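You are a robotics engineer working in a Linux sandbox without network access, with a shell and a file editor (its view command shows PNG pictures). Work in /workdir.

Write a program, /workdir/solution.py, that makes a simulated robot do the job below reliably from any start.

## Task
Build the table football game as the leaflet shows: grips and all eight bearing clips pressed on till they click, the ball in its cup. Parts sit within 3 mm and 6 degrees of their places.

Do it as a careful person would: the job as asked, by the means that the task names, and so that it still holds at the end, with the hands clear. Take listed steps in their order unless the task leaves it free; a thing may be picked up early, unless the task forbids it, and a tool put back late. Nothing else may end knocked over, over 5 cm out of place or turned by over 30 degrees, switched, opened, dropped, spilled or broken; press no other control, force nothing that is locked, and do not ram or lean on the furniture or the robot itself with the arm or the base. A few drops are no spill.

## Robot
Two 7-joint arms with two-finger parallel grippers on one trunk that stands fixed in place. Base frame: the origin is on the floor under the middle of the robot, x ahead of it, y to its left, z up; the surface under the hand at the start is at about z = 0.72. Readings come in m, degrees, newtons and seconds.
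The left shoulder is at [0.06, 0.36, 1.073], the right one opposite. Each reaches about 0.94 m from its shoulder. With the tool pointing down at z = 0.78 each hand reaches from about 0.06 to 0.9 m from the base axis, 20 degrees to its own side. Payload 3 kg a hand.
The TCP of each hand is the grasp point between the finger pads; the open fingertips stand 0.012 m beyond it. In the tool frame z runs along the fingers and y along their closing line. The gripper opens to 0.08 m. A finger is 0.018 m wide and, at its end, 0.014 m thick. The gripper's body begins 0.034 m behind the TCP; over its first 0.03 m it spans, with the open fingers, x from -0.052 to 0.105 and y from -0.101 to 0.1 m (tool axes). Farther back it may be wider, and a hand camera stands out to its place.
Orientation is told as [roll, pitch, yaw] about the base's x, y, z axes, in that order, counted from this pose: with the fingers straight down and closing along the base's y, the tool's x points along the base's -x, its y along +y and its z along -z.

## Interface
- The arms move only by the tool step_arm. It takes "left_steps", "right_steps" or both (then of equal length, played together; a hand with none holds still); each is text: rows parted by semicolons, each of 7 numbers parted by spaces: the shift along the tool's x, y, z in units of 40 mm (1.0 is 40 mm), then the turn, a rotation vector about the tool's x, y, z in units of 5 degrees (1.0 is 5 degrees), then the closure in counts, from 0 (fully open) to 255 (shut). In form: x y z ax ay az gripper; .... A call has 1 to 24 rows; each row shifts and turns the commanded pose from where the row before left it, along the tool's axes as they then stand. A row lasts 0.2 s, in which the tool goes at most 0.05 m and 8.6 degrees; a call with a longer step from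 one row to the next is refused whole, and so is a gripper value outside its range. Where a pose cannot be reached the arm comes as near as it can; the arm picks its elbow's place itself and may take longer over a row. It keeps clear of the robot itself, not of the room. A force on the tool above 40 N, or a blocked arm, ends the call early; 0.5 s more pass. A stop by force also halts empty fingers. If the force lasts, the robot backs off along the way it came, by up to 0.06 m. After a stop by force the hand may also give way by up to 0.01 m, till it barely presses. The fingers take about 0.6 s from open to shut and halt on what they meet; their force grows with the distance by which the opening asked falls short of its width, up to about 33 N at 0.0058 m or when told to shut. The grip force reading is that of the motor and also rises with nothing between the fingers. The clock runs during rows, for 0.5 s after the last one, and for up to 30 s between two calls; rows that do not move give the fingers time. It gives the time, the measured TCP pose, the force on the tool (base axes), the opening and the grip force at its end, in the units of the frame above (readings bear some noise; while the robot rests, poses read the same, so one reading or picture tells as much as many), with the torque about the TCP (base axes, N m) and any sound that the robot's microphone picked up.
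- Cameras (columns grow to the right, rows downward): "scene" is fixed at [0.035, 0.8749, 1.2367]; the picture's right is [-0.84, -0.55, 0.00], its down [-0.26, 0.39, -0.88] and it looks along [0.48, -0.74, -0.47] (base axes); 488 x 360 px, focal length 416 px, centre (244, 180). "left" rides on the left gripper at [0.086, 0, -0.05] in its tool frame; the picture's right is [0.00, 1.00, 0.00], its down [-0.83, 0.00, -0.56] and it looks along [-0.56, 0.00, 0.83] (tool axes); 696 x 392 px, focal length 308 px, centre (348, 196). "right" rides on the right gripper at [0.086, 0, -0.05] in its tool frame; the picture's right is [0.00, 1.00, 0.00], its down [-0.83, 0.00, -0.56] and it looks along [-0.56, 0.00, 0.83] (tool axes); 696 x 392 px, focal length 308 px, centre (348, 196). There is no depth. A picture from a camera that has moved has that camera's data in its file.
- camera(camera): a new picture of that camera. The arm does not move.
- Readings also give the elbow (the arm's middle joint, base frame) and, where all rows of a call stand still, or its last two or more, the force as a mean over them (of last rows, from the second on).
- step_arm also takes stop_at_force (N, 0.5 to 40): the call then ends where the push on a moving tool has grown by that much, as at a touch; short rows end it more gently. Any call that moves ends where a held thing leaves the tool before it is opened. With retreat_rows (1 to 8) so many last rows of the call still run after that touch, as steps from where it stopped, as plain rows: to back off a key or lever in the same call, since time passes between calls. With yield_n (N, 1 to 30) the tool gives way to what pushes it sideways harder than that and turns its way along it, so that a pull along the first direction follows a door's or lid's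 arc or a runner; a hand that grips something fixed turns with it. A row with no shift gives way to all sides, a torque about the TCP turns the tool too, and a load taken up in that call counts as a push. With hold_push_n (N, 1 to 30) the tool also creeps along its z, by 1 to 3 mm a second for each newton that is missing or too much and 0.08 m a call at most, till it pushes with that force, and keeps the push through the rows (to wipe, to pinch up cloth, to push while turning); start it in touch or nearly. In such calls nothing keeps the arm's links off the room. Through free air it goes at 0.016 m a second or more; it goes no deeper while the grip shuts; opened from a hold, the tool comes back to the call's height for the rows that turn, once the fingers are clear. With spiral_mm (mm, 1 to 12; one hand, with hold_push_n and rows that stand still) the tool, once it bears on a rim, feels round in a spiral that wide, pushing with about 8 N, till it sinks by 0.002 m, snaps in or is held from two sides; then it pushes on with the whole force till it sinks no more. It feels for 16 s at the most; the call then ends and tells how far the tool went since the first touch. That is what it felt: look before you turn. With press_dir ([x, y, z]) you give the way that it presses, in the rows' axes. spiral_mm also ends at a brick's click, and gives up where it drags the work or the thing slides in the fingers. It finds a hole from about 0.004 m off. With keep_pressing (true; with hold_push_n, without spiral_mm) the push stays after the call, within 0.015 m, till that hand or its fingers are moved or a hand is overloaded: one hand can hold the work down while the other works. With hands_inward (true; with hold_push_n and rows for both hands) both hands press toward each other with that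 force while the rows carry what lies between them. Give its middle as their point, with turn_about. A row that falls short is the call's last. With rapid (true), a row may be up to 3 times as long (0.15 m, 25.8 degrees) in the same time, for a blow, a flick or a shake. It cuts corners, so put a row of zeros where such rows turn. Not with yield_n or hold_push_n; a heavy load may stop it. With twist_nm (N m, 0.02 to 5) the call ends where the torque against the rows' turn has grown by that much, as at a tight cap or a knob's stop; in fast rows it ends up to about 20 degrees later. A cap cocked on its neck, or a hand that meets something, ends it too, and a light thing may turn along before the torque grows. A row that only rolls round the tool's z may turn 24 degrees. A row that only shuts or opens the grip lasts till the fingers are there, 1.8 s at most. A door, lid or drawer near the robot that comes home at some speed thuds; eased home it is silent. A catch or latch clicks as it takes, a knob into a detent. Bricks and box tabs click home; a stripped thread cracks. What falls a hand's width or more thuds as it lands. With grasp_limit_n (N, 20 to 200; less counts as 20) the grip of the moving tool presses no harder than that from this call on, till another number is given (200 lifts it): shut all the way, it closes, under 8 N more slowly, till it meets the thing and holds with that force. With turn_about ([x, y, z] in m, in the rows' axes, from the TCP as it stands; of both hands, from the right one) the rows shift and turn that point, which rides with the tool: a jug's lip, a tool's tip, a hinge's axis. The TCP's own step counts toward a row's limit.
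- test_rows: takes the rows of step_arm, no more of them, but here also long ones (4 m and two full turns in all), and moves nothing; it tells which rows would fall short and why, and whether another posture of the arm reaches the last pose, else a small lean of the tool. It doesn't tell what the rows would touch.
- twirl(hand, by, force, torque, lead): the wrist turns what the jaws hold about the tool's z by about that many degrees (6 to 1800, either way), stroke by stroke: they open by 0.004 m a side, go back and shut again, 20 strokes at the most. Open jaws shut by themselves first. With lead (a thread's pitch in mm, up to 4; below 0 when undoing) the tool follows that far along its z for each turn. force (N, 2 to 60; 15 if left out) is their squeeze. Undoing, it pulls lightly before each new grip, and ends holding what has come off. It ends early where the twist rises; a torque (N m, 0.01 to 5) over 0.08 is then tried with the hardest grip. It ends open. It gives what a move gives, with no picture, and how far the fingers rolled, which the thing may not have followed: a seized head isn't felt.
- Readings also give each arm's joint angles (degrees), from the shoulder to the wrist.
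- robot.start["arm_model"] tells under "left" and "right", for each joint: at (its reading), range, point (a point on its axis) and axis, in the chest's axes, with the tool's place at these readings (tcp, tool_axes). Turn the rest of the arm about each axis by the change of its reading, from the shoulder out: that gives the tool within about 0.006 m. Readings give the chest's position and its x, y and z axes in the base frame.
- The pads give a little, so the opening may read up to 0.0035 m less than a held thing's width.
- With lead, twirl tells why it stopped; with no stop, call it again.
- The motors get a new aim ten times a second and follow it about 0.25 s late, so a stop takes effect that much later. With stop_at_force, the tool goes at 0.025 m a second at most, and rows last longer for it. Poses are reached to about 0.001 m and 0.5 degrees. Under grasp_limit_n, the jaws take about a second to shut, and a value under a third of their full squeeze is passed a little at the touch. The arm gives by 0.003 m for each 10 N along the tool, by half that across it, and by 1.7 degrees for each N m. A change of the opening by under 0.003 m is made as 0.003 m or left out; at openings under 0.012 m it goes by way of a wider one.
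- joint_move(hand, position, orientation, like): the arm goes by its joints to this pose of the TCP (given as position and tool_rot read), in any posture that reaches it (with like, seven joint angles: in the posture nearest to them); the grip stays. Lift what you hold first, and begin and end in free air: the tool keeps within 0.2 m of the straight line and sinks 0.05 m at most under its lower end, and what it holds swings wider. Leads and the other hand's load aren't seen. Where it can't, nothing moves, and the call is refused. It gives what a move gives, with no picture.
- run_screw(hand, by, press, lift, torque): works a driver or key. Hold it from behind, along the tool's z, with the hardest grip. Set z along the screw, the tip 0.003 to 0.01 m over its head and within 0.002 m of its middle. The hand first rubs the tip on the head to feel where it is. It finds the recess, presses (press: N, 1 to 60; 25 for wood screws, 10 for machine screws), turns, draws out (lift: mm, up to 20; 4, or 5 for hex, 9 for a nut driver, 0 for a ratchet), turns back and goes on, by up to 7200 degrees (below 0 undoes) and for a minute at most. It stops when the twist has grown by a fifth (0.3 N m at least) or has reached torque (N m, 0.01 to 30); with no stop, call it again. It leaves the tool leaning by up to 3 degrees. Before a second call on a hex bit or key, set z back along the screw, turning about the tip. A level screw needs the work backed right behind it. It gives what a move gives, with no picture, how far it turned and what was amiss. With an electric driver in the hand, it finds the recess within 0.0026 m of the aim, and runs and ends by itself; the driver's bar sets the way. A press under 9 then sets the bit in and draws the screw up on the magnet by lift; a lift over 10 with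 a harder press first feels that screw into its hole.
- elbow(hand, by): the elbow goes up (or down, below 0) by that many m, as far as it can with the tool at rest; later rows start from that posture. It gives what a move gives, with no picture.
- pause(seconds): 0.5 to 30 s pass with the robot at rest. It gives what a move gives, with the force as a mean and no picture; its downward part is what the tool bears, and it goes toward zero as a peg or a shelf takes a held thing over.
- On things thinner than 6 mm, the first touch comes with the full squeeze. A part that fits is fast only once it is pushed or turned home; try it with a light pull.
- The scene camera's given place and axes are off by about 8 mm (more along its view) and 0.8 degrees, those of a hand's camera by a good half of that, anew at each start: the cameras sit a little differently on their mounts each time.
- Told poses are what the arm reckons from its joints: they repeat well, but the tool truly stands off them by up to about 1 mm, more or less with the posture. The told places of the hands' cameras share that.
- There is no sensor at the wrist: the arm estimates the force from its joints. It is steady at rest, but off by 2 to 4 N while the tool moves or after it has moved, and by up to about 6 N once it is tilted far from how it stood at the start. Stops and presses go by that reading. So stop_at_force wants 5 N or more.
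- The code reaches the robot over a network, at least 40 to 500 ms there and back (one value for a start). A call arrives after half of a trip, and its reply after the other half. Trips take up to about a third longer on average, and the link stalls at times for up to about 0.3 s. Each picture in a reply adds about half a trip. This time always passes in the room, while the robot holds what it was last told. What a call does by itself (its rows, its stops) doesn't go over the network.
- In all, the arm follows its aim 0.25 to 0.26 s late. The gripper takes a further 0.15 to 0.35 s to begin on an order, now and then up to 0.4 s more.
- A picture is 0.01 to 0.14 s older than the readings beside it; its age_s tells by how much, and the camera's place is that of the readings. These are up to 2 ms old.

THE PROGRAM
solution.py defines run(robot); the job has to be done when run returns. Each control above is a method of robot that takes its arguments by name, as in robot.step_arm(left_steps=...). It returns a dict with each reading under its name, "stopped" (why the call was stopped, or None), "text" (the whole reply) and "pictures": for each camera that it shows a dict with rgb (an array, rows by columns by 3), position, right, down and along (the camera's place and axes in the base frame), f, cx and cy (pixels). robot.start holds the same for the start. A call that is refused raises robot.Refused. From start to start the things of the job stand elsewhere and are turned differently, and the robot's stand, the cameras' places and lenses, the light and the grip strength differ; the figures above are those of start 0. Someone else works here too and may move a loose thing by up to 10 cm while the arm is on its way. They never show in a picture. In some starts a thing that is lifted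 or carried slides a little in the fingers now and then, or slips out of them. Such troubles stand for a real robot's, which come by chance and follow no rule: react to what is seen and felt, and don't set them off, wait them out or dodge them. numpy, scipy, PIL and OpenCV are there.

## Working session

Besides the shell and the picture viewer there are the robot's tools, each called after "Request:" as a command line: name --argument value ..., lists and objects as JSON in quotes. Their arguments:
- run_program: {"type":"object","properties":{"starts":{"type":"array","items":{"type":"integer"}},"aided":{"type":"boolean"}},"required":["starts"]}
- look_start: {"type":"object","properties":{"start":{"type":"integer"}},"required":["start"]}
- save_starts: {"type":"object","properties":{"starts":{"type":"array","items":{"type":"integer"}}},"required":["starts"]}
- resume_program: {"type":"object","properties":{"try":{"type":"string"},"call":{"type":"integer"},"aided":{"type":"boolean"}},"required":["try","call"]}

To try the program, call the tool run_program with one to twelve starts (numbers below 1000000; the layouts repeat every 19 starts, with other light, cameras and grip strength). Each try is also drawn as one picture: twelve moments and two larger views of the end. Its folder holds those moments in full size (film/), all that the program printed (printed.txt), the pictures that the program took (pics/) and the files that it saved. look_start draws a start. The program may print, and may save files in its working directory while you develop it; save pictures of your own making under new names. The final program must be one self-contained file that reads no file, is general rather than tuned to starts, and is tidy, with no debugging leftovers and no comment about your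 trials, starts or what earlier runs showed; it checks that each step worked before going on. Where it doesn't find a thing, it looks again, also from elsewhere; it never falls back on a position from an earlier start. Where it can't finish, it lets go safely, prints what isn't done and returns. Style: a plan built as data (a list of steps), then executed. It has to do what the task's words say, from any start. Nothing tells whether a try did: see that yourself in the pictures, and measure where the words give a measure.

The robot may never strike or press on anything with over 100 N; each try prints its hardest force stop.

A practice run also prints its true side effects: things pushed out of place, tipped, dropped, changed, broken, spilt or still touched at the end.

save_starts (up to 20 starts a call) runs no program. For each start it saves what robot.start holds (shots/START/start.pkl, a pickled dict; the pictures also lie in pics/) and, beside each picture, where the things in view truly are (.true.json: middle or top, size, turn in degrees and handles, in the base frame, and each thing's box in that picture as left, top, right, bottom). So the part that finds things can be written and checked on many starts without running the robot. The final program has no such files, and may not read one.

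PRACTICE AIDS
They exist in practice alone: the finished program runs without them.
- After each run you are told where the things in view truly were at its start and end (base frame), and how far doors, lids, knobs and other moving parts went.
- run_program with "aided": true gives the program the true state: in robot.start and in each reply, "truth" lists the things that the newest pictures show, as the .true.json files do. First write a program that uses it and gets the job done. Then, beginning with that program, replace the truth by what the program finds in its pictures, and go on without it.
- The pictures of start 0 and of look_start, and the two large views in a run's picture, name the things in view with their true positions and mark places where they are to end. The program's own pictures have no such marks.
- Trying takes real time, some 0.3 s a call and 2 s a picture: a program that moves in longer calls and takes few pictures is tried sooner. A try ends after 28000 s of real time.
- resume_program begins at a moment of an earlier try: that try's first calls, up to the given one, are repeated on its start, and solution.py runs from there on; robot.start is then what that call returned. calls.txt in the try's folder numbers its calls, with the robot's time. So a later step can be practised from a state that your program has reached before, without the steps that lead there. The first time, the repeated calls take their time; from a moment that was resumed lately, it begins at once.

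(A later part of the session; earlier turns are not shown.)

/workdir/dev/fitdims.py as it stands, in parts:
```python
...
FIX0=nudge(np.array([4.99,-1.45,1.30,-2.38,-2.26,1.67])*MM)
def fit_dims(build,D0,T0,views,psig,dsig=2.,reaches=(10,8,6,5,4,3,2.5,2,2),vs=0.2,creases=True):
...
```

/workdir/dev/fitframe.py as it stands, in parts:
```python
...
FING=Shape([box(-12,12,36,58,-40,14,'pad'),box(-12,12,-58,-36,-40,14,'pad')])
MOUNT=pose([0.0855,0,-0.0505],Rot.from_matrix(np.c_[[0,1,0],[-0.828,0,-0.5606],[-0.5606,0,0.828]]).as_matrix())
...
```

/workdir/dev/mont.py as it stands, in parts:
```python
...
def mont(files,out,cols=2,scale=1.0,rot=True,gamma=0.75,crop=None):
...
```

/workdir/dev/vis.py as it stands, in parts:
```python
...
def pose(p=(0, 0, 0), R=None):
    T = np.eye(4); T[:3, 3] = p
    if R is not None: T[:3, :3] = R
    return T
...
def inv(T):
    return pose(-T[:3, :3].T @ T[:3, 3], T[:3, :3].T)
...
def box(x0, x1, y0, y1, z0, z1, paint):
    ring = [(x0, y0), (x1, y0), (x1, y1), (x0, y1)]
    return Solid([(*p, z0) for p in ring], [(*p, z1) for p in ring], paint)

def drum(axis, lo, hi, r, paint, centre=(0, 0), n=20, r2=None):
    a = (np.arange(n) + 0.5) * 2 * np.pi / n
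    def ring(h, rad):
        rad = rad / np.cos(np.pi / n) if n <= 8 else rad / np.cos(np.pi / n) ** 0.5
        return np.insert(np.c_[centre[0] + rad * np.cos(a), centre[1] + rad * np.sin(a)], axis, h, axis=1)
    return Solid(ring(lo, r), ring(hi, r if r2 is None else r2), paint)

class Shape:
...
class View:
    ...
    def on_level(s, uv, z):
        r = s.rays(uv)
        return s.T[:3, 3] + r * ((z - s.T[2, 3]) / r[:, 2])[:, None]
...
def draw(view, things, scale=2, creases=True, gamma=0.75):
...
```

```bash
cd /workdir; cat dev/fitframe.py; cat dev/fitdims.py; cat dev/mont.py; cat solution.py
```

```text
import sys,pickle; sys.path.insert(0,'/workdir/dev')
from vis import *; from mont import mont
from scipy.optimize import least_squares
D0=dict(bz=10,fz=12,bl=173,bw=97,pz=15.6,wi=85,wo=97,wl=147,top=78,s1=34,s2=100,sw=7,sn=3.5,z1=68,z0=60,ei=135,eo=147,ez=66,gap=30,rimw=34,rimi=30,rimx=169,rimz=18,
        lx=133,ly=81,cr=28,bx=90,by=47,cupr=13,cupz=86)
def frame(d):
    g=type('D',(),d); S=[box(-g.bl,g.bl,-g.bw,g.bw,0,g.bz,'wood'), box(-g.ei,g.ei,-g.wi,g.wi,g.bz,g.pz+0.02,'green')]
    L=[]
    for sy in (-1,1):
        S.append(box(-g.wl,g.wl,sy*g.wi,sy*g.wo,g.bz,g.z0,'wood'))
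        for half,za,zb in ((g.sn,g.z0,g.z1),(g.sw,g.z1,g.top)):
            xs=[-g.wl]+[c+k*half for c in (-g.s2,-g.s1,g.s1,g.s2) for k in (-1,1)]+[g.wl]
            S+=[box(xs[i],xs[i+1],sy*g.wi,sy*g.wo,za,zb,'wood') for i in range(0,10,2)]
        L.append([(-g.lx,sy*g.ly,g.pz+.03),(g.lx,sy*g.ly,g.pz+.03)])
    for sx,c in ((-1,'red'),(1,'blue')):
        for sy in (-1,1):
            S.append(box(sx*g.ei,sx*g.eo,sy*g.gap,sy*g.wi,g.bz,g.ez,c))
            S.append(box(sx*g.eo,sx*g.bl,sy*g.rimi,sy*g.rimw,g.bz,g.rimz,c))
            L.append([(sx*g.bx,sy*g.by,g.pz+.03),(sx*g.lx,sy*g.by,g.pz+.03)])
            L.append([(sx*g.lx,sy*(g.by+3),g.pz+.03),(sx*g.lx,sy*g.ly,g.pz+.03)])
        S.append(box(sx*g.rimx,sx*g.bl,-g.rimi,g.rimi,g.bz,g.rimz,c))
        L.append([(sx*g.bx,-g.by,g.pz+.03),(sx*g.bx,g.by,g.pz+.03)])
    L.append([(0,-g.ly,g.pz+.03),(0,g.ly,g.pz+.03)])
    a=np.linspace(0,2*np.pi,41); c=np.c_[g.cr*np.cos(a),g.cr*np.sin(a),0*a+g.pz+.03]
    L+=list(zip(c[:-1],c[1:]))
    S.append(drum(2,g.top,g.cupz,g.cupr,'black',(0,(g.wi+g.wo)/2)))
    return Shape(S,L)
FING=Shape([box(-12,12,36,58,-40,14,'pad'),box(-12,12,-58,-36,-40,14,'pad')])
MOUNT=pose([0.0855,0,-0.0505],Rot.from_matrix(np.c_[[0,1,0],[-0.828,0,-0.5606],[-0.5606,0,0.828]]).as_matrix())
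if __name__=='__main__':
    LOG=pickle.load(open('/workdir/runs/005_start0/log.pkl','rb'))
    pics=[l[2] for l in LOG[:14]]
    keys=list(D0); n=len(pics)
    # x: dims, frame xy yaw, cam 6, f, per view 6
    x0=np.r_[[D0[k] for k in keys],498,41.5,-1,np.zeros(6),0,0,np.zeros(6*n)]
    nd=len(keys)
    def unpack(x):
        d=dict(zip(keys,x[:nd])); T=pose([x[nd]*MM,x[nd+1]*MM,0.72],turn('z',x[nd+2])); fix=nudge(x[nd+3:nd+9]*MM)
        return d,T,fix
    views=[View(p) for p in pics]
    def setv(x):
        d,T,fix=unpack(x)
        for i,v in enumerate(views):
            v.T=v.told@fix@nudge(x[nd+11+6*i:nd+17+6*i]*MM); v.f=308.4+x[nd+9]
            v.around=[(FING,v.told@inv(MOUNT))]
        return frame(d),T
    x=x0.copy()
    sig=np.r_[np.full(nd,5.),20,20,5,np.full(3,4.),np.full(3,8.),2,1e-3,np.tile([.3,.3,.3,.7,.7,.7],n)]
    sig[keys.index('bl')]=0.2; sig[keys.index('cupz')]=0.3
    for it,reach in enumerate([12,10,8,6,5,4,3,2.5,2]):
        sh,T=setv(x); obs=[]
        for v in views:
            o=outline(v,sh,T,creases=it>3); off,st=search(v,o,reach); ok=st>8
            obs.append((o['e'][ok],o['t'][ok],o['nor'][ok],((o['uv']*o['nor']).sum(1)+off)[ok],np.where((o['paint'][:,0]==o['paint'][:,1])&~o['line'],0.4,1)[ok]))
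        def res(x):
            sh,T=setv(x); r=[]
            for v,(e,t,nor,m,w) in zip(views,obs):
                P=sh.edges[e,0]+(sh.edges[e,1]-sh.edges[e,0])*t[:,None]
                r.append(w*((v.project(at(T,P))[0]*nor).sum(1)-m))
            return np.concatenate(r)
        r=res(x); J=np.stack([(res(x+0.01*np.eye(len(x))[k])-r)/0.01 for k in range(len(x))],1)
        dx=np.zeros(len(x)); sg=sig.copy()
        if it<2: sg[:nd]=0.05
        for k in range(6):
            w=1/(1+((r+J@dx)/(reach/5))**2)/4
            dx=np.linalg.solve(J.T@(J*w[:,None])+np.diag(1/sg**2),-J.T@(w*r)-(x-x0)/sg**2)
        x+=dx; print(it,len(r),np.median(np.abs(r+J@dx)))
    print({k:round(float(v),2) for k,v in zip(keys,x)}); print(x[nd:nd+11].round(2)); print(x[nd+11:].reshape(-1,6).round(2))
    sh,T=setv(x)
    pickle.dump((x,[v.T for v in views]),open('/workdir/tmp/ff.pkl','wb'))
    mont([draw(views[i],[(sh,T)],gamma=1) for i in (0,9,11,7)],'/workdir/tmp/a.png',2,0.7)
import sys,pickle; sys.path.insert(0,'/workdir/dev')
from vis import *; from mont import mont
from fitframe import FING, MOUNT
FIX0=nudge(np.array([4.99,-1.45,1.30,-2.38,-2.26,1.67])*MM)
def fit_dims(build,D0,T0,views,psig,dsig=2.,reaches=(10,8,6,5,4,3,2.5,2,2),vs=0.2,creases=True):
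    keys=list(D0); nd=len(keys); n=len(views); base=[v.T.copy() for v in views]
    x0=np.r_[[D0[k] for k in keys],np.zeros(6+3*n)]; x=x0.copy()
    sig=np.r_[np.full(nd,dsig),psig,np.full(3*n,vs)]
    def setv(x):
        for i,v in enumerate(views): v.T=pose(x[nd+6+3*i:nd+9+3*i]*MM)@base[i]
        return build(type('D',(),dict(zip(keys,x)))),T0@nudge(x[nd:nd+6]*MM)
    for it,reach in enumerate(reaches):
        sh,T=setv(x); obs=[]
        for v in views:
            o=outline(v,sh,T,creases=creases and it>3,spacing=2); off,st=search(v,o,reach); ok=st>6
            obs.append((o['e'][ok],o['t'][ok],o['nor'][ok],((o['uv']*o['nor']).sum(1)+off)[ok],np.where((o['paint'][:,0]==o['paint'][:,1])&~o['line'],0.5,1)[ok]))
        def res(x):
            sh,T=setv(x); r=[]
            for v,(e,t,nor,m,w) in zip(views,obs):
                P=sh.edges[e,0]+(sh.edges[e,1]-sh.edges[e,0])*t[:,None]
                r.append(w*((v.project(at(T,P))[0]*nor).sum(1)-m))
            return np.concatenate(r)
        r=res(x); J=np.stack([(res(x+0.01*np.eye(len(x))[k])-r)/0.01 for k in range(len(x))],1)
        dx=np.zeros(len(x)); sg=sig.copy()
        if it<2: sg[:nd]=0.05
        for k in range(6):
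            w=1/(1+((r+J@dx)/(reach/5))**2)/2
            dx=np.linalg.solve(J.T@(J*w[:,None])+np.diag(1/sg**2),-J.T@(w*r)-(x-x0)/sg**2)
        x+=dx
    print(len(r),np.median(np.abs(r+J@dx)),{k:round(float(v),2) for k,v in zip(keys,x)},x[nd:nd+6].round(2))
    return setv(x)
def crop(v,things,T,half=60,scale=4):
    im=draw(v,things,scale=scale,gamma=0.7); c=v.project(T[:3,3])[0]
    x,y=int(np.clip(c[0],half,696-half)),int(np.clip(c[1],half,392-half))
    return im[(y-half)*scale:(y+half)*scale,(x-half)*scale:(x+half)*scale]
if __name__=='__main__':
    LOG=pickle.load(open('/workdir/runs/006_start0/log.pkl','rb'))
    def V(*idx):
        vs=[View(LOG[i][2],FIX0) for i in idx]
        for v in vs: v.around=[(FING,v.told@inv(MOUNT))]
        return vs
    ims=[]
    flat=[2,2,1e-3,1e-3,1e-3,30]
    def clip(g): return Shape([box(-g.l,g.l,-g.w,g.w,g.z1,g.h,'black'),box(-g.l,g.l,g.wi,g.w,0,g.z1,'black'),box(-g.l,g.l,-g.w,-g.wi,0,g.z1,'black'),box(-g.tl,g.tl,-g.tw,g.tw,g.tz,g.z1,'black')])
    vs=V(0,2,3); sh,T=fit_dims(clip,dict(l=13,w=9.5,h=18,z1=11,wi=6.5,tl=6.5,tw=6,tz=1),pose([0.377,0.519,0.72],turn('z',-46)),vs,flat)
    ims+=[crop(v,[(sh,T)],T) for v in vs]
    def grip(g): return Shape([drum(0,-g.l+g.c,g.l,g.r,'blue',n=8),drum(0,-g.l,-g.l+g.c,g.r2,'blue',n=8,r2=g.r), drum(0,g.l-1,g.l+.02,g.hr,'black',n=12)])
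    vs=V(4,5,2); sh,T=fit_dims(grip,dict(l=28,c=3,r=9.8,r2=8,hr=3.5),pose([0.427,0.448,0.7298],turn('z',-110)),vs,[2,2,1,1e-3,1e-3,200],reaches=(20,15,10,8,6,4,3,2,2))
    print(T); ims+=[crop(v,[(sh,T)],T,80,3) for v in vs[:2]]
    def goal(g): return Shape([box(-g.d,g.d2,-g.w,g.w,g.z1,g.h,'blue'),box(-g.d,g.d2,g.wi,g.w,0,g.z1,'blue'),box(-g.d,g.d2,-g.w,-g.wi,0,g.z1,'blue'),box(-g.d,-g.di,-g.wi,g.wi,0,g.z1,'blue'),
       drum(2,0,g.ph,g.pr,'white',(g.px,g.py),n=12),drum(2,0,g.ph,g.pr,'white',(g.px,-g.py),n=12),drum(1,-g.py,g.py,g.pr,'white',(g.px,g.ph),n=12)])
    vs=V(7,8,9,4); sh,T=fit_dims(goal,dict(d=16.5,d2=15.5,w=29,h=48,z1=45,wi=26,di=13.5,ph=46,pr=2,px=14.5,py=27),pose([0.391,0.344,0.72],turn('z',61)),vs,flat)
    ims+=[crop(v,[(sh,T)],T@pose([0,0,.024]),120,2) for v in vs[:3]]
    mont(ims,'/workdir/tmp/a.png',4,1,gamma=1)
import cv2,numpy as np,sys,glob
def mont(files,out,cols=2,scale=1.0,rot=True,gamma=0.75,crop=None):
    ims=[]
    for f in files:
        im=cv2.imread(f) if isinstance(f,str) else f
        if rot: im=im[::-1,::-1]
        if crop: im=im[crop[1]:crop[3],crop[0]:crop[2]]
        im=(255*(im/255.)**gamma).astype(np.uint8)
        im=cv2.resize(im,None,fx=scale,fy=scale,interpolation=cv2.INTER_CUBIC)
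        if isinstance(f,str): cv2.putText(im,f.split('/')[-1],(5,15),0,0.5,(0,255,255),1)
        ims.append(im)
    H=max(i.shape[0] for i in ims);W=max(i.shape[1] for i in ims)
    ims=[cv2.copyMakeBorder(i,0,H-i.shape[0],0,W-i.shape[1],0) for i in ims]
    while len(ims)%cols: ims.append(ims[0]*0)
    cv2.imwrite(out,np.vstack([np.hstack(ims[i:i+cols]) for i in range(0,len(ims),cols)]))
if __name__=='__main__':
    mont(sys.argv[4:],sys.argv[1],int(sys.argv[2]),float(sys.argv[3]))
import sys,pickle; sys.path.insert(0,'/workdir/dev')
from arm import *
def run(robot):
    np.set_printoptions(precision=3,suppress=True)
    LOG=[]
    C=np.array([t for t in robot.start['truth'] if 'frame' in t['name']][0]['centre'])
    def go(side,T,snap=True):
        ch=Chain(robot.start['arm_model'][side],robot.start['chest position'])
        q,c=ch.solve(T)
        try: r=robot.joint_move(hand=side,position=T[:3,3].tolist(),orientation=euler(T).tolist(),like=np.degrees(q).tolist())
        except robot.Refused as e:
            print('REFUSED',e); return
        if snap:
            r2=robot.pause(seconds=0.5)
            k=robot.camera(camera=side); LOG.append((side,{a:b for a,b in r2.items() if a!='pictures'},k['pictures'][side],k['truth']))
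    for side,s in (('right',-1),('left',1)):
        go(side,gazing([0.5,s*0.38,0.72],0.43,0,0))
        go(side,gazing([0.74,s*0.38,0.72],0.42,0,20))
    go('right',tool([0.45,-0.45,1.05]),False)
    for side,s in (('left',1),('right',-1)):
        go(side,gazing(C,0.36,0,0))
        go(side,gazing(C,0.30,-s*85,25))
        go(side,gazing(C,0.32,-s*150,10))
        go(side,gazing(C,0.29,s*40,36))
        go(side,tool([0.45,s*0.45,1.05]),False)
    pickle.dump(LOG,open('log.pkl','wb'))
```

View /workdir/start0/pics/000_scene.png

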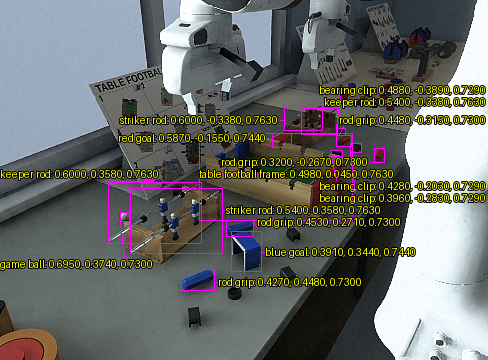

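```bash
cd /workdir; cat > tmp/a.py <<'E'
import sys,pickle; sys.path.insert(0,'/workdir/dev')
from mont import *
L=pickle.load(open('runs/006_start0/log.pkl','rb'))
print(len(L)); 
for t in L[10][3]: print(t)
mont([L[i][2]['rgb'][:,:,::-1] for i in (10,11,12,13)],'tmp/a.png',2,1.0)
E
python tmp/a.py
```

```text
19
{'name': 'table football frame', 'centre': [0.498, 0.045, 0.763], 'size': [0.201, 0.346, 0.086], 'yaw': -91.0, 'tilt': 0, 'foot_top_z': [0.72, 0.806]}
{'name': 'keeper rod', 'centre': [0.54, -0.338, 0.763], 'size': [0.063, 0.013, 0.272], 'yaw': 90.0, 'tilt': 90, 'foot_top_z': [0.732, 0.795]}
{'name': 'striker rod', 'centre': [0.6, -0.338, 0.763], 'size': [0.063, 0.013, 0.272], 'yaw': -90.0, 'tilt': 90, 'foot_top_z': [0.732, 0.795]}
{'name': 'red goal', 'centre': [0.587, -0.155, 0.744], 'size': [0.058, 0.033, 0.048], 'yaw': 88.0, 'tilt': 0, 'foot_top_z': [0.72, 0.768]}
{'name': 'striker rod', 'centre': [0.54, 0.358, 0.763], 'size': [0.063, 0.013, 0.272], 'yaw': 90.0, 'tilt': 90, 'foot_top_z': [0.732, 0.795]}
{'name': 'keeper rod', 'centre': [0.6, 0.358, 0.763], 'size': [0.063, 0.013, 0.272], 'yaw': -90.0, 'tilt': 90, 'foot_top_z': [0.732, 0.795]}
{'name': 'blue goal', 'centre': [0.391, 0.344, 0.744], 'size': [0.058, 0.033, 0.048], 'yaw': 151.0, 'tilt': 0, 'foot_top_z': [0.72, 0.768]}
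{'name': 'game ball', 'centre': [0.695, 0.374, 0.73], 'size': [0.02, 0.02, 0.02], 'yaw': 124.0, 'tilt': 0, 'foot_top_z': [0.72, 0.74]}
{'name': 'rod grip', 'centre': [0.448, -0.315, 0.73], 'size': [0.02, 0.02, 0.056], 'yaw': 137.0, 'tilt': 90, 'foot_top_z': [0.72, 0.74]}
{'name': 'rod grip', 'centre': [0.32, -0.267, 0.73], 'size': [0.02, 0.02, 0.056], 'yaw': 157.0, 'tilt': 90, 'foot_top_z': [0.72, 0.74]}
{'name': 'bearing clip', 'centre': [0.428, -0.203, 0.729], 'size': [0.019, 0.026, 0.018], 'yaw': -38.0, 'tilt': 0, 'foot_top_z': [0.72, 0.738]}
{'name': 'bearing clip', 'centre': [0.482, -0.132, 0.729], 'size': [0.019, 0.026, 0.018], 'yaw': 164.0, 'tilt': 0, 'foot_top_z': [0.72, 0.738]}
{'name': 'bearing clip', 'centre': [0.396, -0.283, 0.729], 'size': [0.019, 0.026, 0.018], 'yaw': -104.0, 'tilt': 0, 'foot_top_z': [0.72, 0.738]}
{'name': 'bearing clip', 'centre': [0.488, -0.389, 0.729], 'size': [0.019, 0.026, 0.018], 'yaw': -61.0, 'tilt': 0, 'foot_top_z': [0.72, 0.738]}
{'name': 'rod grip', 'centre': [0.453, 0.271, 0.73], 'size': [0.02, 0.02, 0.056], 'yaw': -61.0, 'tilt': 90, 'foot_top_z': [0.72, 0.74]}
{'name': 'rod grip', 'centre': [0.427, 0.448, 0.73], 'size': [0.02, 0.02, 0.056], 'yaw': -55.0, 'tilt': 90, 'foot_top_z': [0.72, 0.74]}
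```

View /workdir/tmp/a.png

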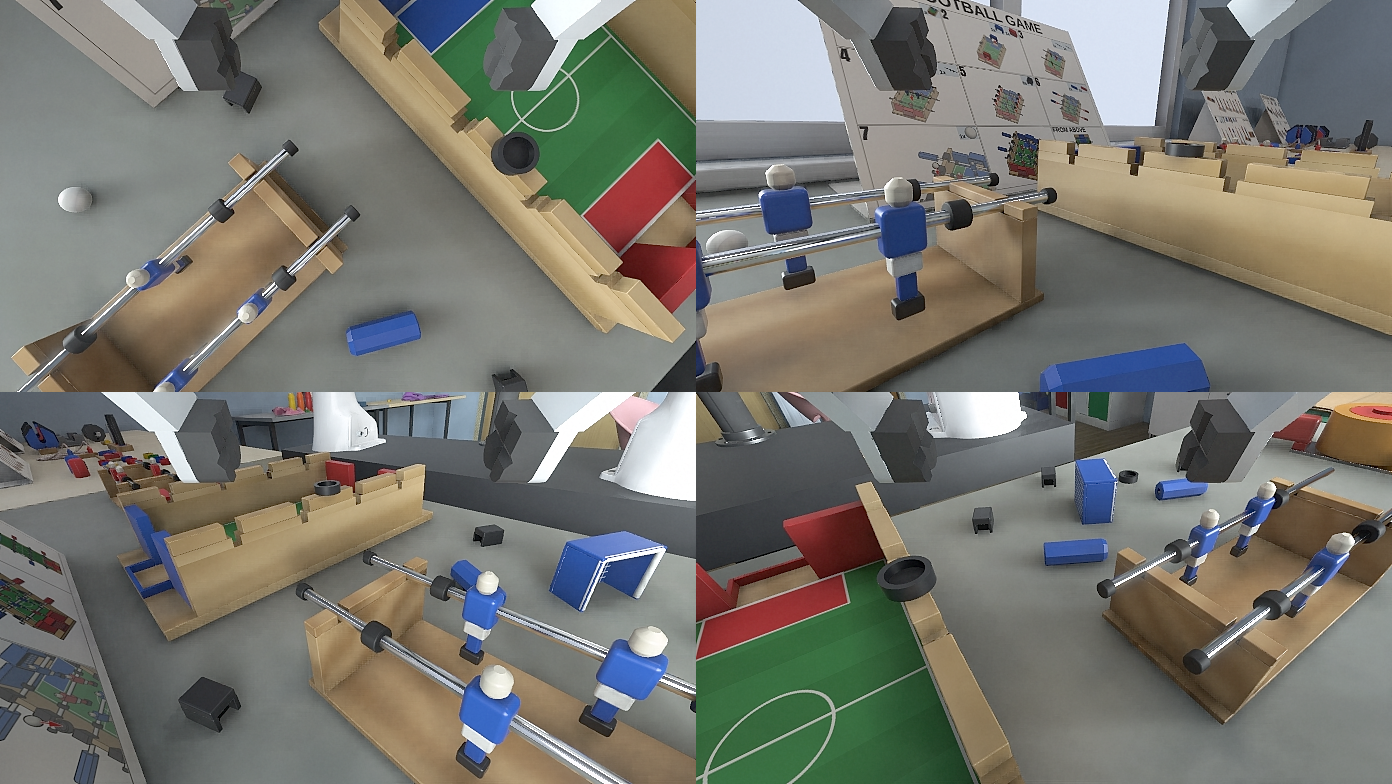

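```bash
cd /workdir; cat > tmp/a.py <<'E'
import sys,pickle; sys.path.insert(0,'/workdir/dev')
from mont import *
L=pickle.load(open('runs/008_start0/log.pkl','rb'))
mont([L[i][2]['rgb'][:,:,::-1] for i in (0,1,2,3)],'tmp/a.png',2,1.0)
E
python tmp/a.py; ls runs/004_start0/pics | head -80
```

```text
000_left.json
000_left.png
000_right.json
000_right.png
000_scene.json
000_scene.png
004_left.json
004_left.png
008_left.json
008_left.png
011_left.json
011_left.png
015_left.json
015_left.png
018_left.json
018_left.png
021_left.json
021_left.png
025_left.json
025_left.png
028_left.json
028_left.png
032_left.json
032_left.png
035_left.json
035_left.png
039_left.json
039_left.png
042_left.json
042_left.png
046_left.json
046_left.png
049_left.json
049_left.png
```

View /workdir/tmp/a.png

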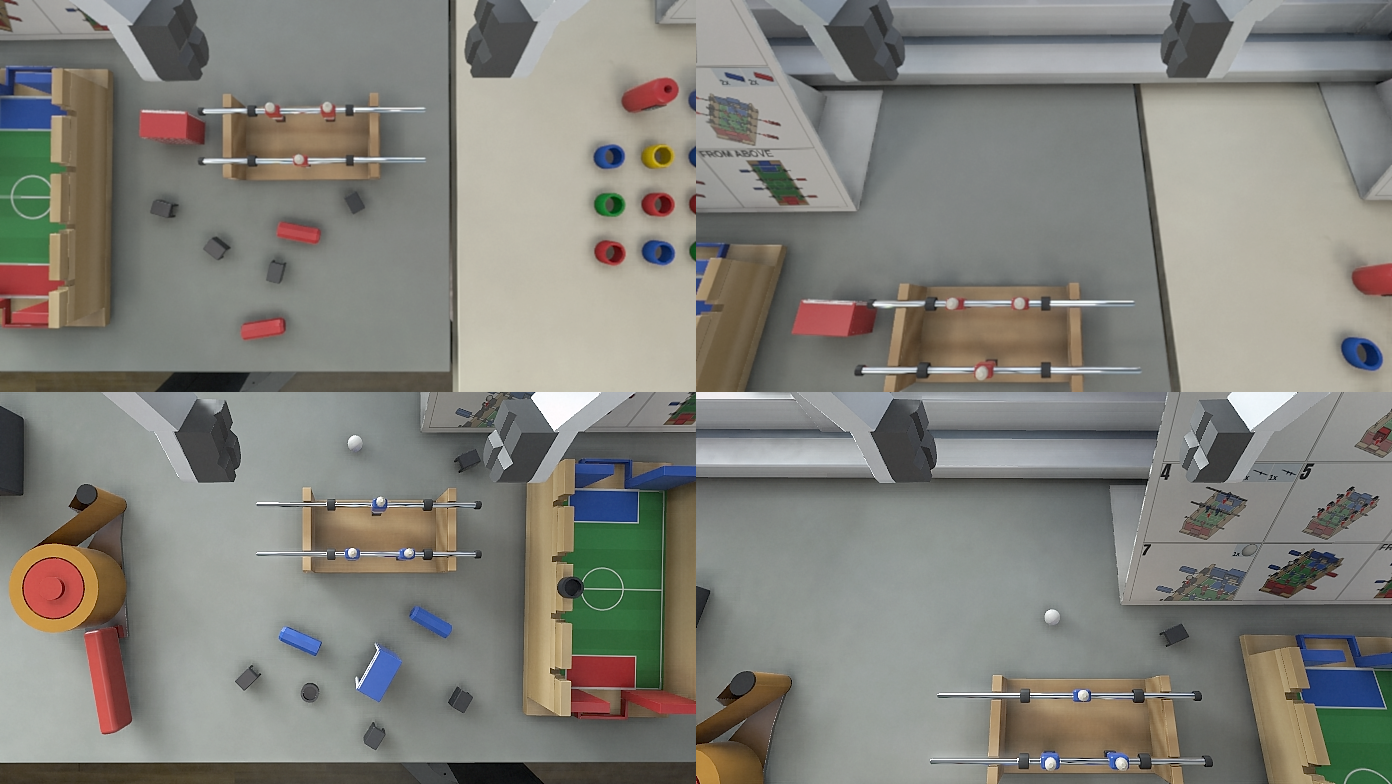

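```bash
cd /workdir; cat > dev/fitrod.py <<'E'
import sys,pickle; sys.path.insert(0,'/workdir/dev')
from fitdims import *
L=pickle.load(open('/workdir/runs/006_start0/log.pkl','rb')); L8=pickle.load(open('/workdir/runs/008_start0/log.pkl','rb'))
vs=[View(p,FIX0) for p in [L[i][2] for i in (10,11,12,13)]+[L8[i][2] for i in (2,3)]]
for v in vs: v.around=[(FING,v.told@inv(MOUNT))]
# local: y toward the long end, origin = rack middle on the table
def build(g):
    S=[]
    for x,men,dy in ((-g.sp,(-g.m,g.m),g.dy),(g.sp,(0,),g.dy2)):
        c=(x,g.az)
        S+=[drum(1,dy-g.short+g.cl,dy+g.long,g.r,'steel',c,n=12),drum(1,dy-g.short,dy-g.short+g.cl,g.cr,'black',c,n=12)]
        col=g.col if len(men)==2 else g.col2
        S+=[drum(1,dy+s*col-g.cw,dy+s*col+g.cw,g.colr,'black',c,n=12) for s in (-1,1)]
        for m in men:
            m=m+dy
            S+=[box(x-g.bt,x+g.bt,m-g.bw,m+g.bw,g.az-g.b0,g.az+g.b1,'blue'),drum(2,g.az+g.b1,g.az+g.top,g.hr,'white',(x,m),n=10),
                box(x-g.st,x+g.st,m-g.sw,m+g.sw,g.az-g.s0,g.az-g.b0,'white'),box(x-g.lt,x+g.lt,m-g.lw,m+g.lw,g.az-g.l0,g.az-g.s0,'blue'),box(x-g.ft,x+g.ft,m-g.fw,m+g.fw,g.az-g.f0,g.az-g.l0,'black')]
    S.append(box(-g.rx,g.rx,-g.ry,g.ry,0,g.rz,'wood'))
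    for s in (-1,1):
        S.append(box(-g.wx,g.wx,s*g.wi,s*g.wo,g.rz,g.az-g.r,'wood'))
        xs=[-g.wx,-g.sp-g.n,-g.sp+g.n,g.sp-g.n,g.sp+g.n,g.wx]
        S+=[box(xs[i],xs[i+1],s*g.wi,s*g.wo,g.az-g.r,g.wz,'wood') for i in (0,2,4)]
    return Shape(S)
D=dict(sp=30,m=33,dy=0,dy2=0,az=55,short=124,long=148,cl=6,r=3,cr=4.5,col=59,col2=59,cw=4,colr=6.5,bt=6,bw=9,b0=9,b1=9,top=20,hr=6,st=5,sw=7,s0=18,lt=3.5,lw=4.5,l0=35,f0=43,ft=4,fw=7,rx=48,ry=96,rz=5,wx=45,wi=82,wo=92,n=3.5,wz=60)
T0=pose([0.57,0.346,0.72])
sh,T=fit_dims(build,D,T0,vs,[2,2,1e-3,1e-3,1e-3,5],reaches=(12,10,8,6,5,4,4,3,3,2.5,2,2),dsig=3)
print(T[:3,3])
mont([draw(v,[(sh,T)],gamma=1) for v in vs[:4]],'/workdir/tmp/a.png',2,0.7)
E
python dev/fitrod.py
```

```text
13942 0.3447962656735728 {'sp': 30.0, 'm': 32.97, 'dy': -0.21, 'dy2': -0.05, 'az': 55.1, 'short': 123.04, 'long': 149.15, 'cl': 6.74, 'r': 2.25, 'cr': 5.05, 'col': 58.29, 'col2': 58.19, 'cw': 4.96, 'colr': 6.81, 'bt': 5.43, 'bw': 8.59, 'b0': 12.05, 'b1': 10.3, 'top': 16.09, 'hr': 5.23, 'st': 4.28, 'sw': 6.34, 's0': 21.62, 'lt': 2.39, 'lw': 3.77, 'l0': 35.28, 'f0': 42.9, 'ft': 3.44, 'fw': 6.22, 'rx': 49.88, 'ry': 100.16, 'rz': 4.26, 'wx': 49.93, 'wi': 83.42, 'wo': 92.91, 'n': 2.25, 'wz': 56.4} [ 0.74 -0.6   0.   -0.    0.   -1.  ]
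[0.57074262 0.34540219 0.72000001]
```

View /workdir/tmp/a.png

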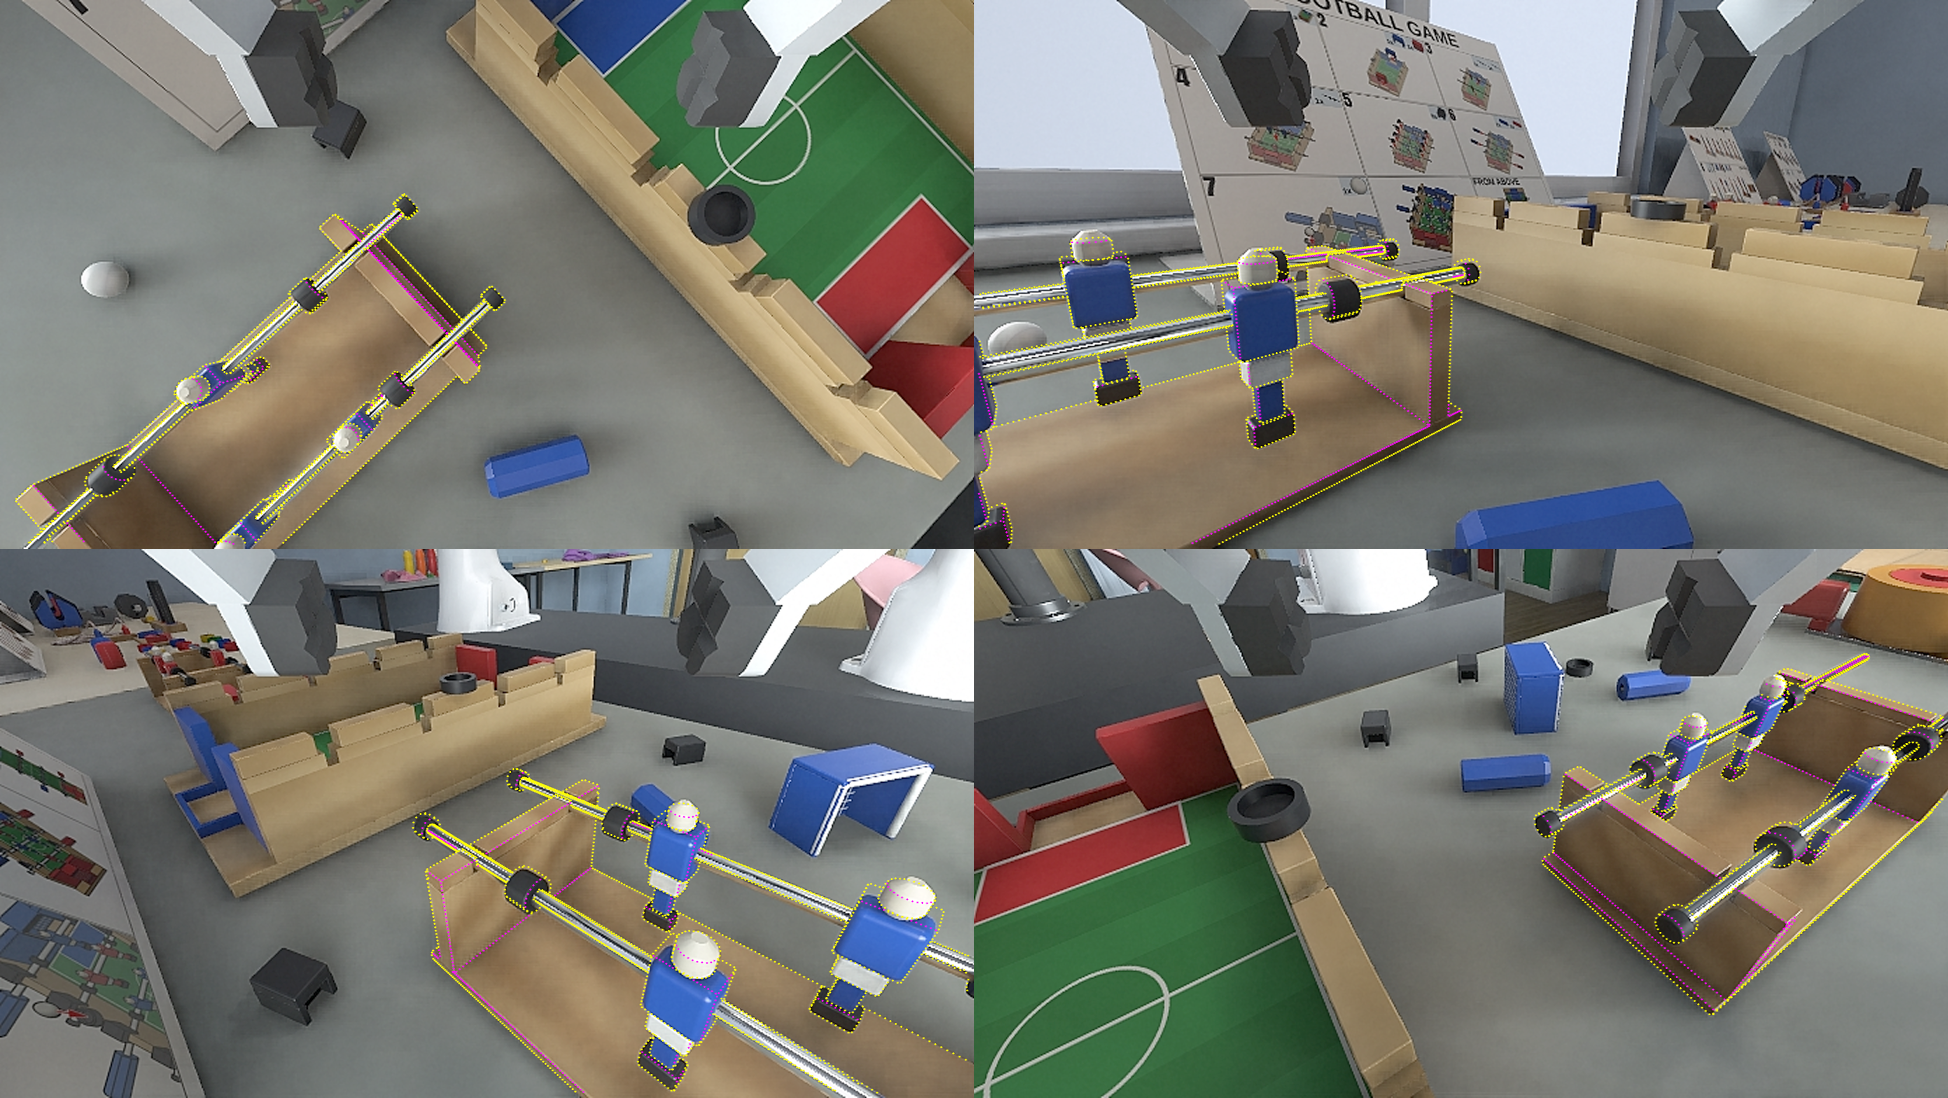

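```bash
cd /workdir
cat > tmp/a.py <<'E'
import sys,pickle,glob; sys.path.insert(0,'/workdir/dev')
from vis import *
np.set_printoptions(precision=0,suppress=True,linewidth=200)
for s in range(19):
    L=pickle.load(open(glob.glob(f'runs/00[89]_start{s}/log.pkl')[0],'rb'))
    out=[]
    for side,r,p,t in L[:9]:
        v=View(p); g=np.mgrid[4:696:8,100:392:8].reshape(2,-1).T
        P=v.on_level(g,0.72); ok=(P[:,0]>0.4)&(P[:,0]<0.8)&(abs(P[:,1])<0.5)
        c=v.img[g[ok,1],g[ok,0]]; c=c[np.ptp(c,axis=1)<0.2*c.max(1)]
        out.append(side[0]+'%d,%d,%d'%tuple(np.median(c,0)))
    print(s,' '.join(out))
E
python tmp/a.py
```

```text
0 r100,103,98 r100,104,102 l99,103,100 l106,108,106 l86,89,87 l72,74,72 l71,74,73 l82,85,85 r93,98,94
1 r90,93,90 r84,89,88 l102,109,109 l100,106,104 l90,92,89 l94,96,93 l92,96,93 r86,91,91 r77,83,83
2 r90,99,95 r77,84,81 l110,122,124 l90,98,101 l94,101,101 l85,92,92 l90,98,97 l100,108,108 r92,101,98
3 r101,107,105 r98,104,102 l124,137,134 l116,129,126 l62,65,62 l72,75,71 l83,87,83 r93,100,99 r119,129,127
4 r90,94,92 r101,106,105 l105,117,118 l94,103,103 l85,90,88 l68,73,73 l81,88,88 l91,97,98 r99,105,104
5 r85,94,94 r90,99,99 l96,108,112 l96,107,110 l92,100,102 l79,85,85 l83,90,91 l89,97,98 r96,108,109
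6 r112,117,114 r96,100,97 l135,148,150 l117,127,126 l98,104,103 l81,87,87 l94,100,99 l115,124,126 r115,124,123
7 r91,97,94 r86,90,87 l123,130,126 l99,103,99 l75,77,76 l75,77,74 l100,105,102 r96,104,103 r94,101,100
8 r111,115,107 r104,107,98 l112,120,114 l97,101,95 l82,86,80 l101,104,97 l106,111,104 r108,115,109 r108,114,108
9 r103,103,97 r94,94,88 l58,62,63 l119,121,102 l54,61,58 l70,81,83 l62,67,63 r124,129,124 r98,99,95
10 r109,114,111 r120,125,125 l117,124,118 l117,123,120 l112,115,110 l86,90,86 l104,109,104 l111,115,109 r118,124,122
11 r116,120,114 r103,107,102 l126,146,146 l110,125,126 l97,108,107 l104,117,116 l109,123,122 r116,122,117 r105,112,110
12 r84,89,89 r88,94,96 l94,99,103 l92,98,100 l82,85,86 l80,83,83 l83,86,86 l83,87,87 r85,90,91
13 r100,108,112 r104,111,114 l90,96,98 l102,108,111 l80,83,85 l89,93,95 l109,115,117 r99,107,113 r89,97,101
14 r119,117,109 r110,107,100 l120,130,127 l109,119,117 l95,101,97 l101,108,104 l105,112,107 r116,116,108 r111,111,104
15 r91,94,94 r92,96,96 l93,105,108 l85,96,99 l75,82,83 l71,77,77 l63,68,69 l82,88,90 r87,91,91
16 r94,98,93 r91,95,92 l99,105,96 l85,89,82 l92,95,88 l77,80,74 l80,84,79 l91,95,89 r100,103,98
17 r91,93,88 r87,89,85 l94,99,96 l73,74,72 l78,78,74 l65,66,63 l77,78,74 l75,75,73 r99,103,98
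18 r102,108,106 r92,97,95 l108,118,118 l96,104,104 l95,100,98 l104,110,109 l117,127,126 r104,115,116 r95,102,101
```

```bash
cd /workdir; cat > tmp/a.py <<'E'
import sys,pickle,glob; sys.path.insert(0,'/workdir/dev')
from mont import *
ims=[]
for s in (9,1,6,17):
    L=pickle.load(open(glob.glob(f'runs/00[89]_start{s}/log.pkl')[0],'rb'))
    ims+=[L[i][2]['rgb'][:,:,::-1] for i in (2,3,0,1)]
mont(ims,'tmp/a.png',4,0.72,gamma=1)
E
python tmp/a.py
```

```text
(no output)
```

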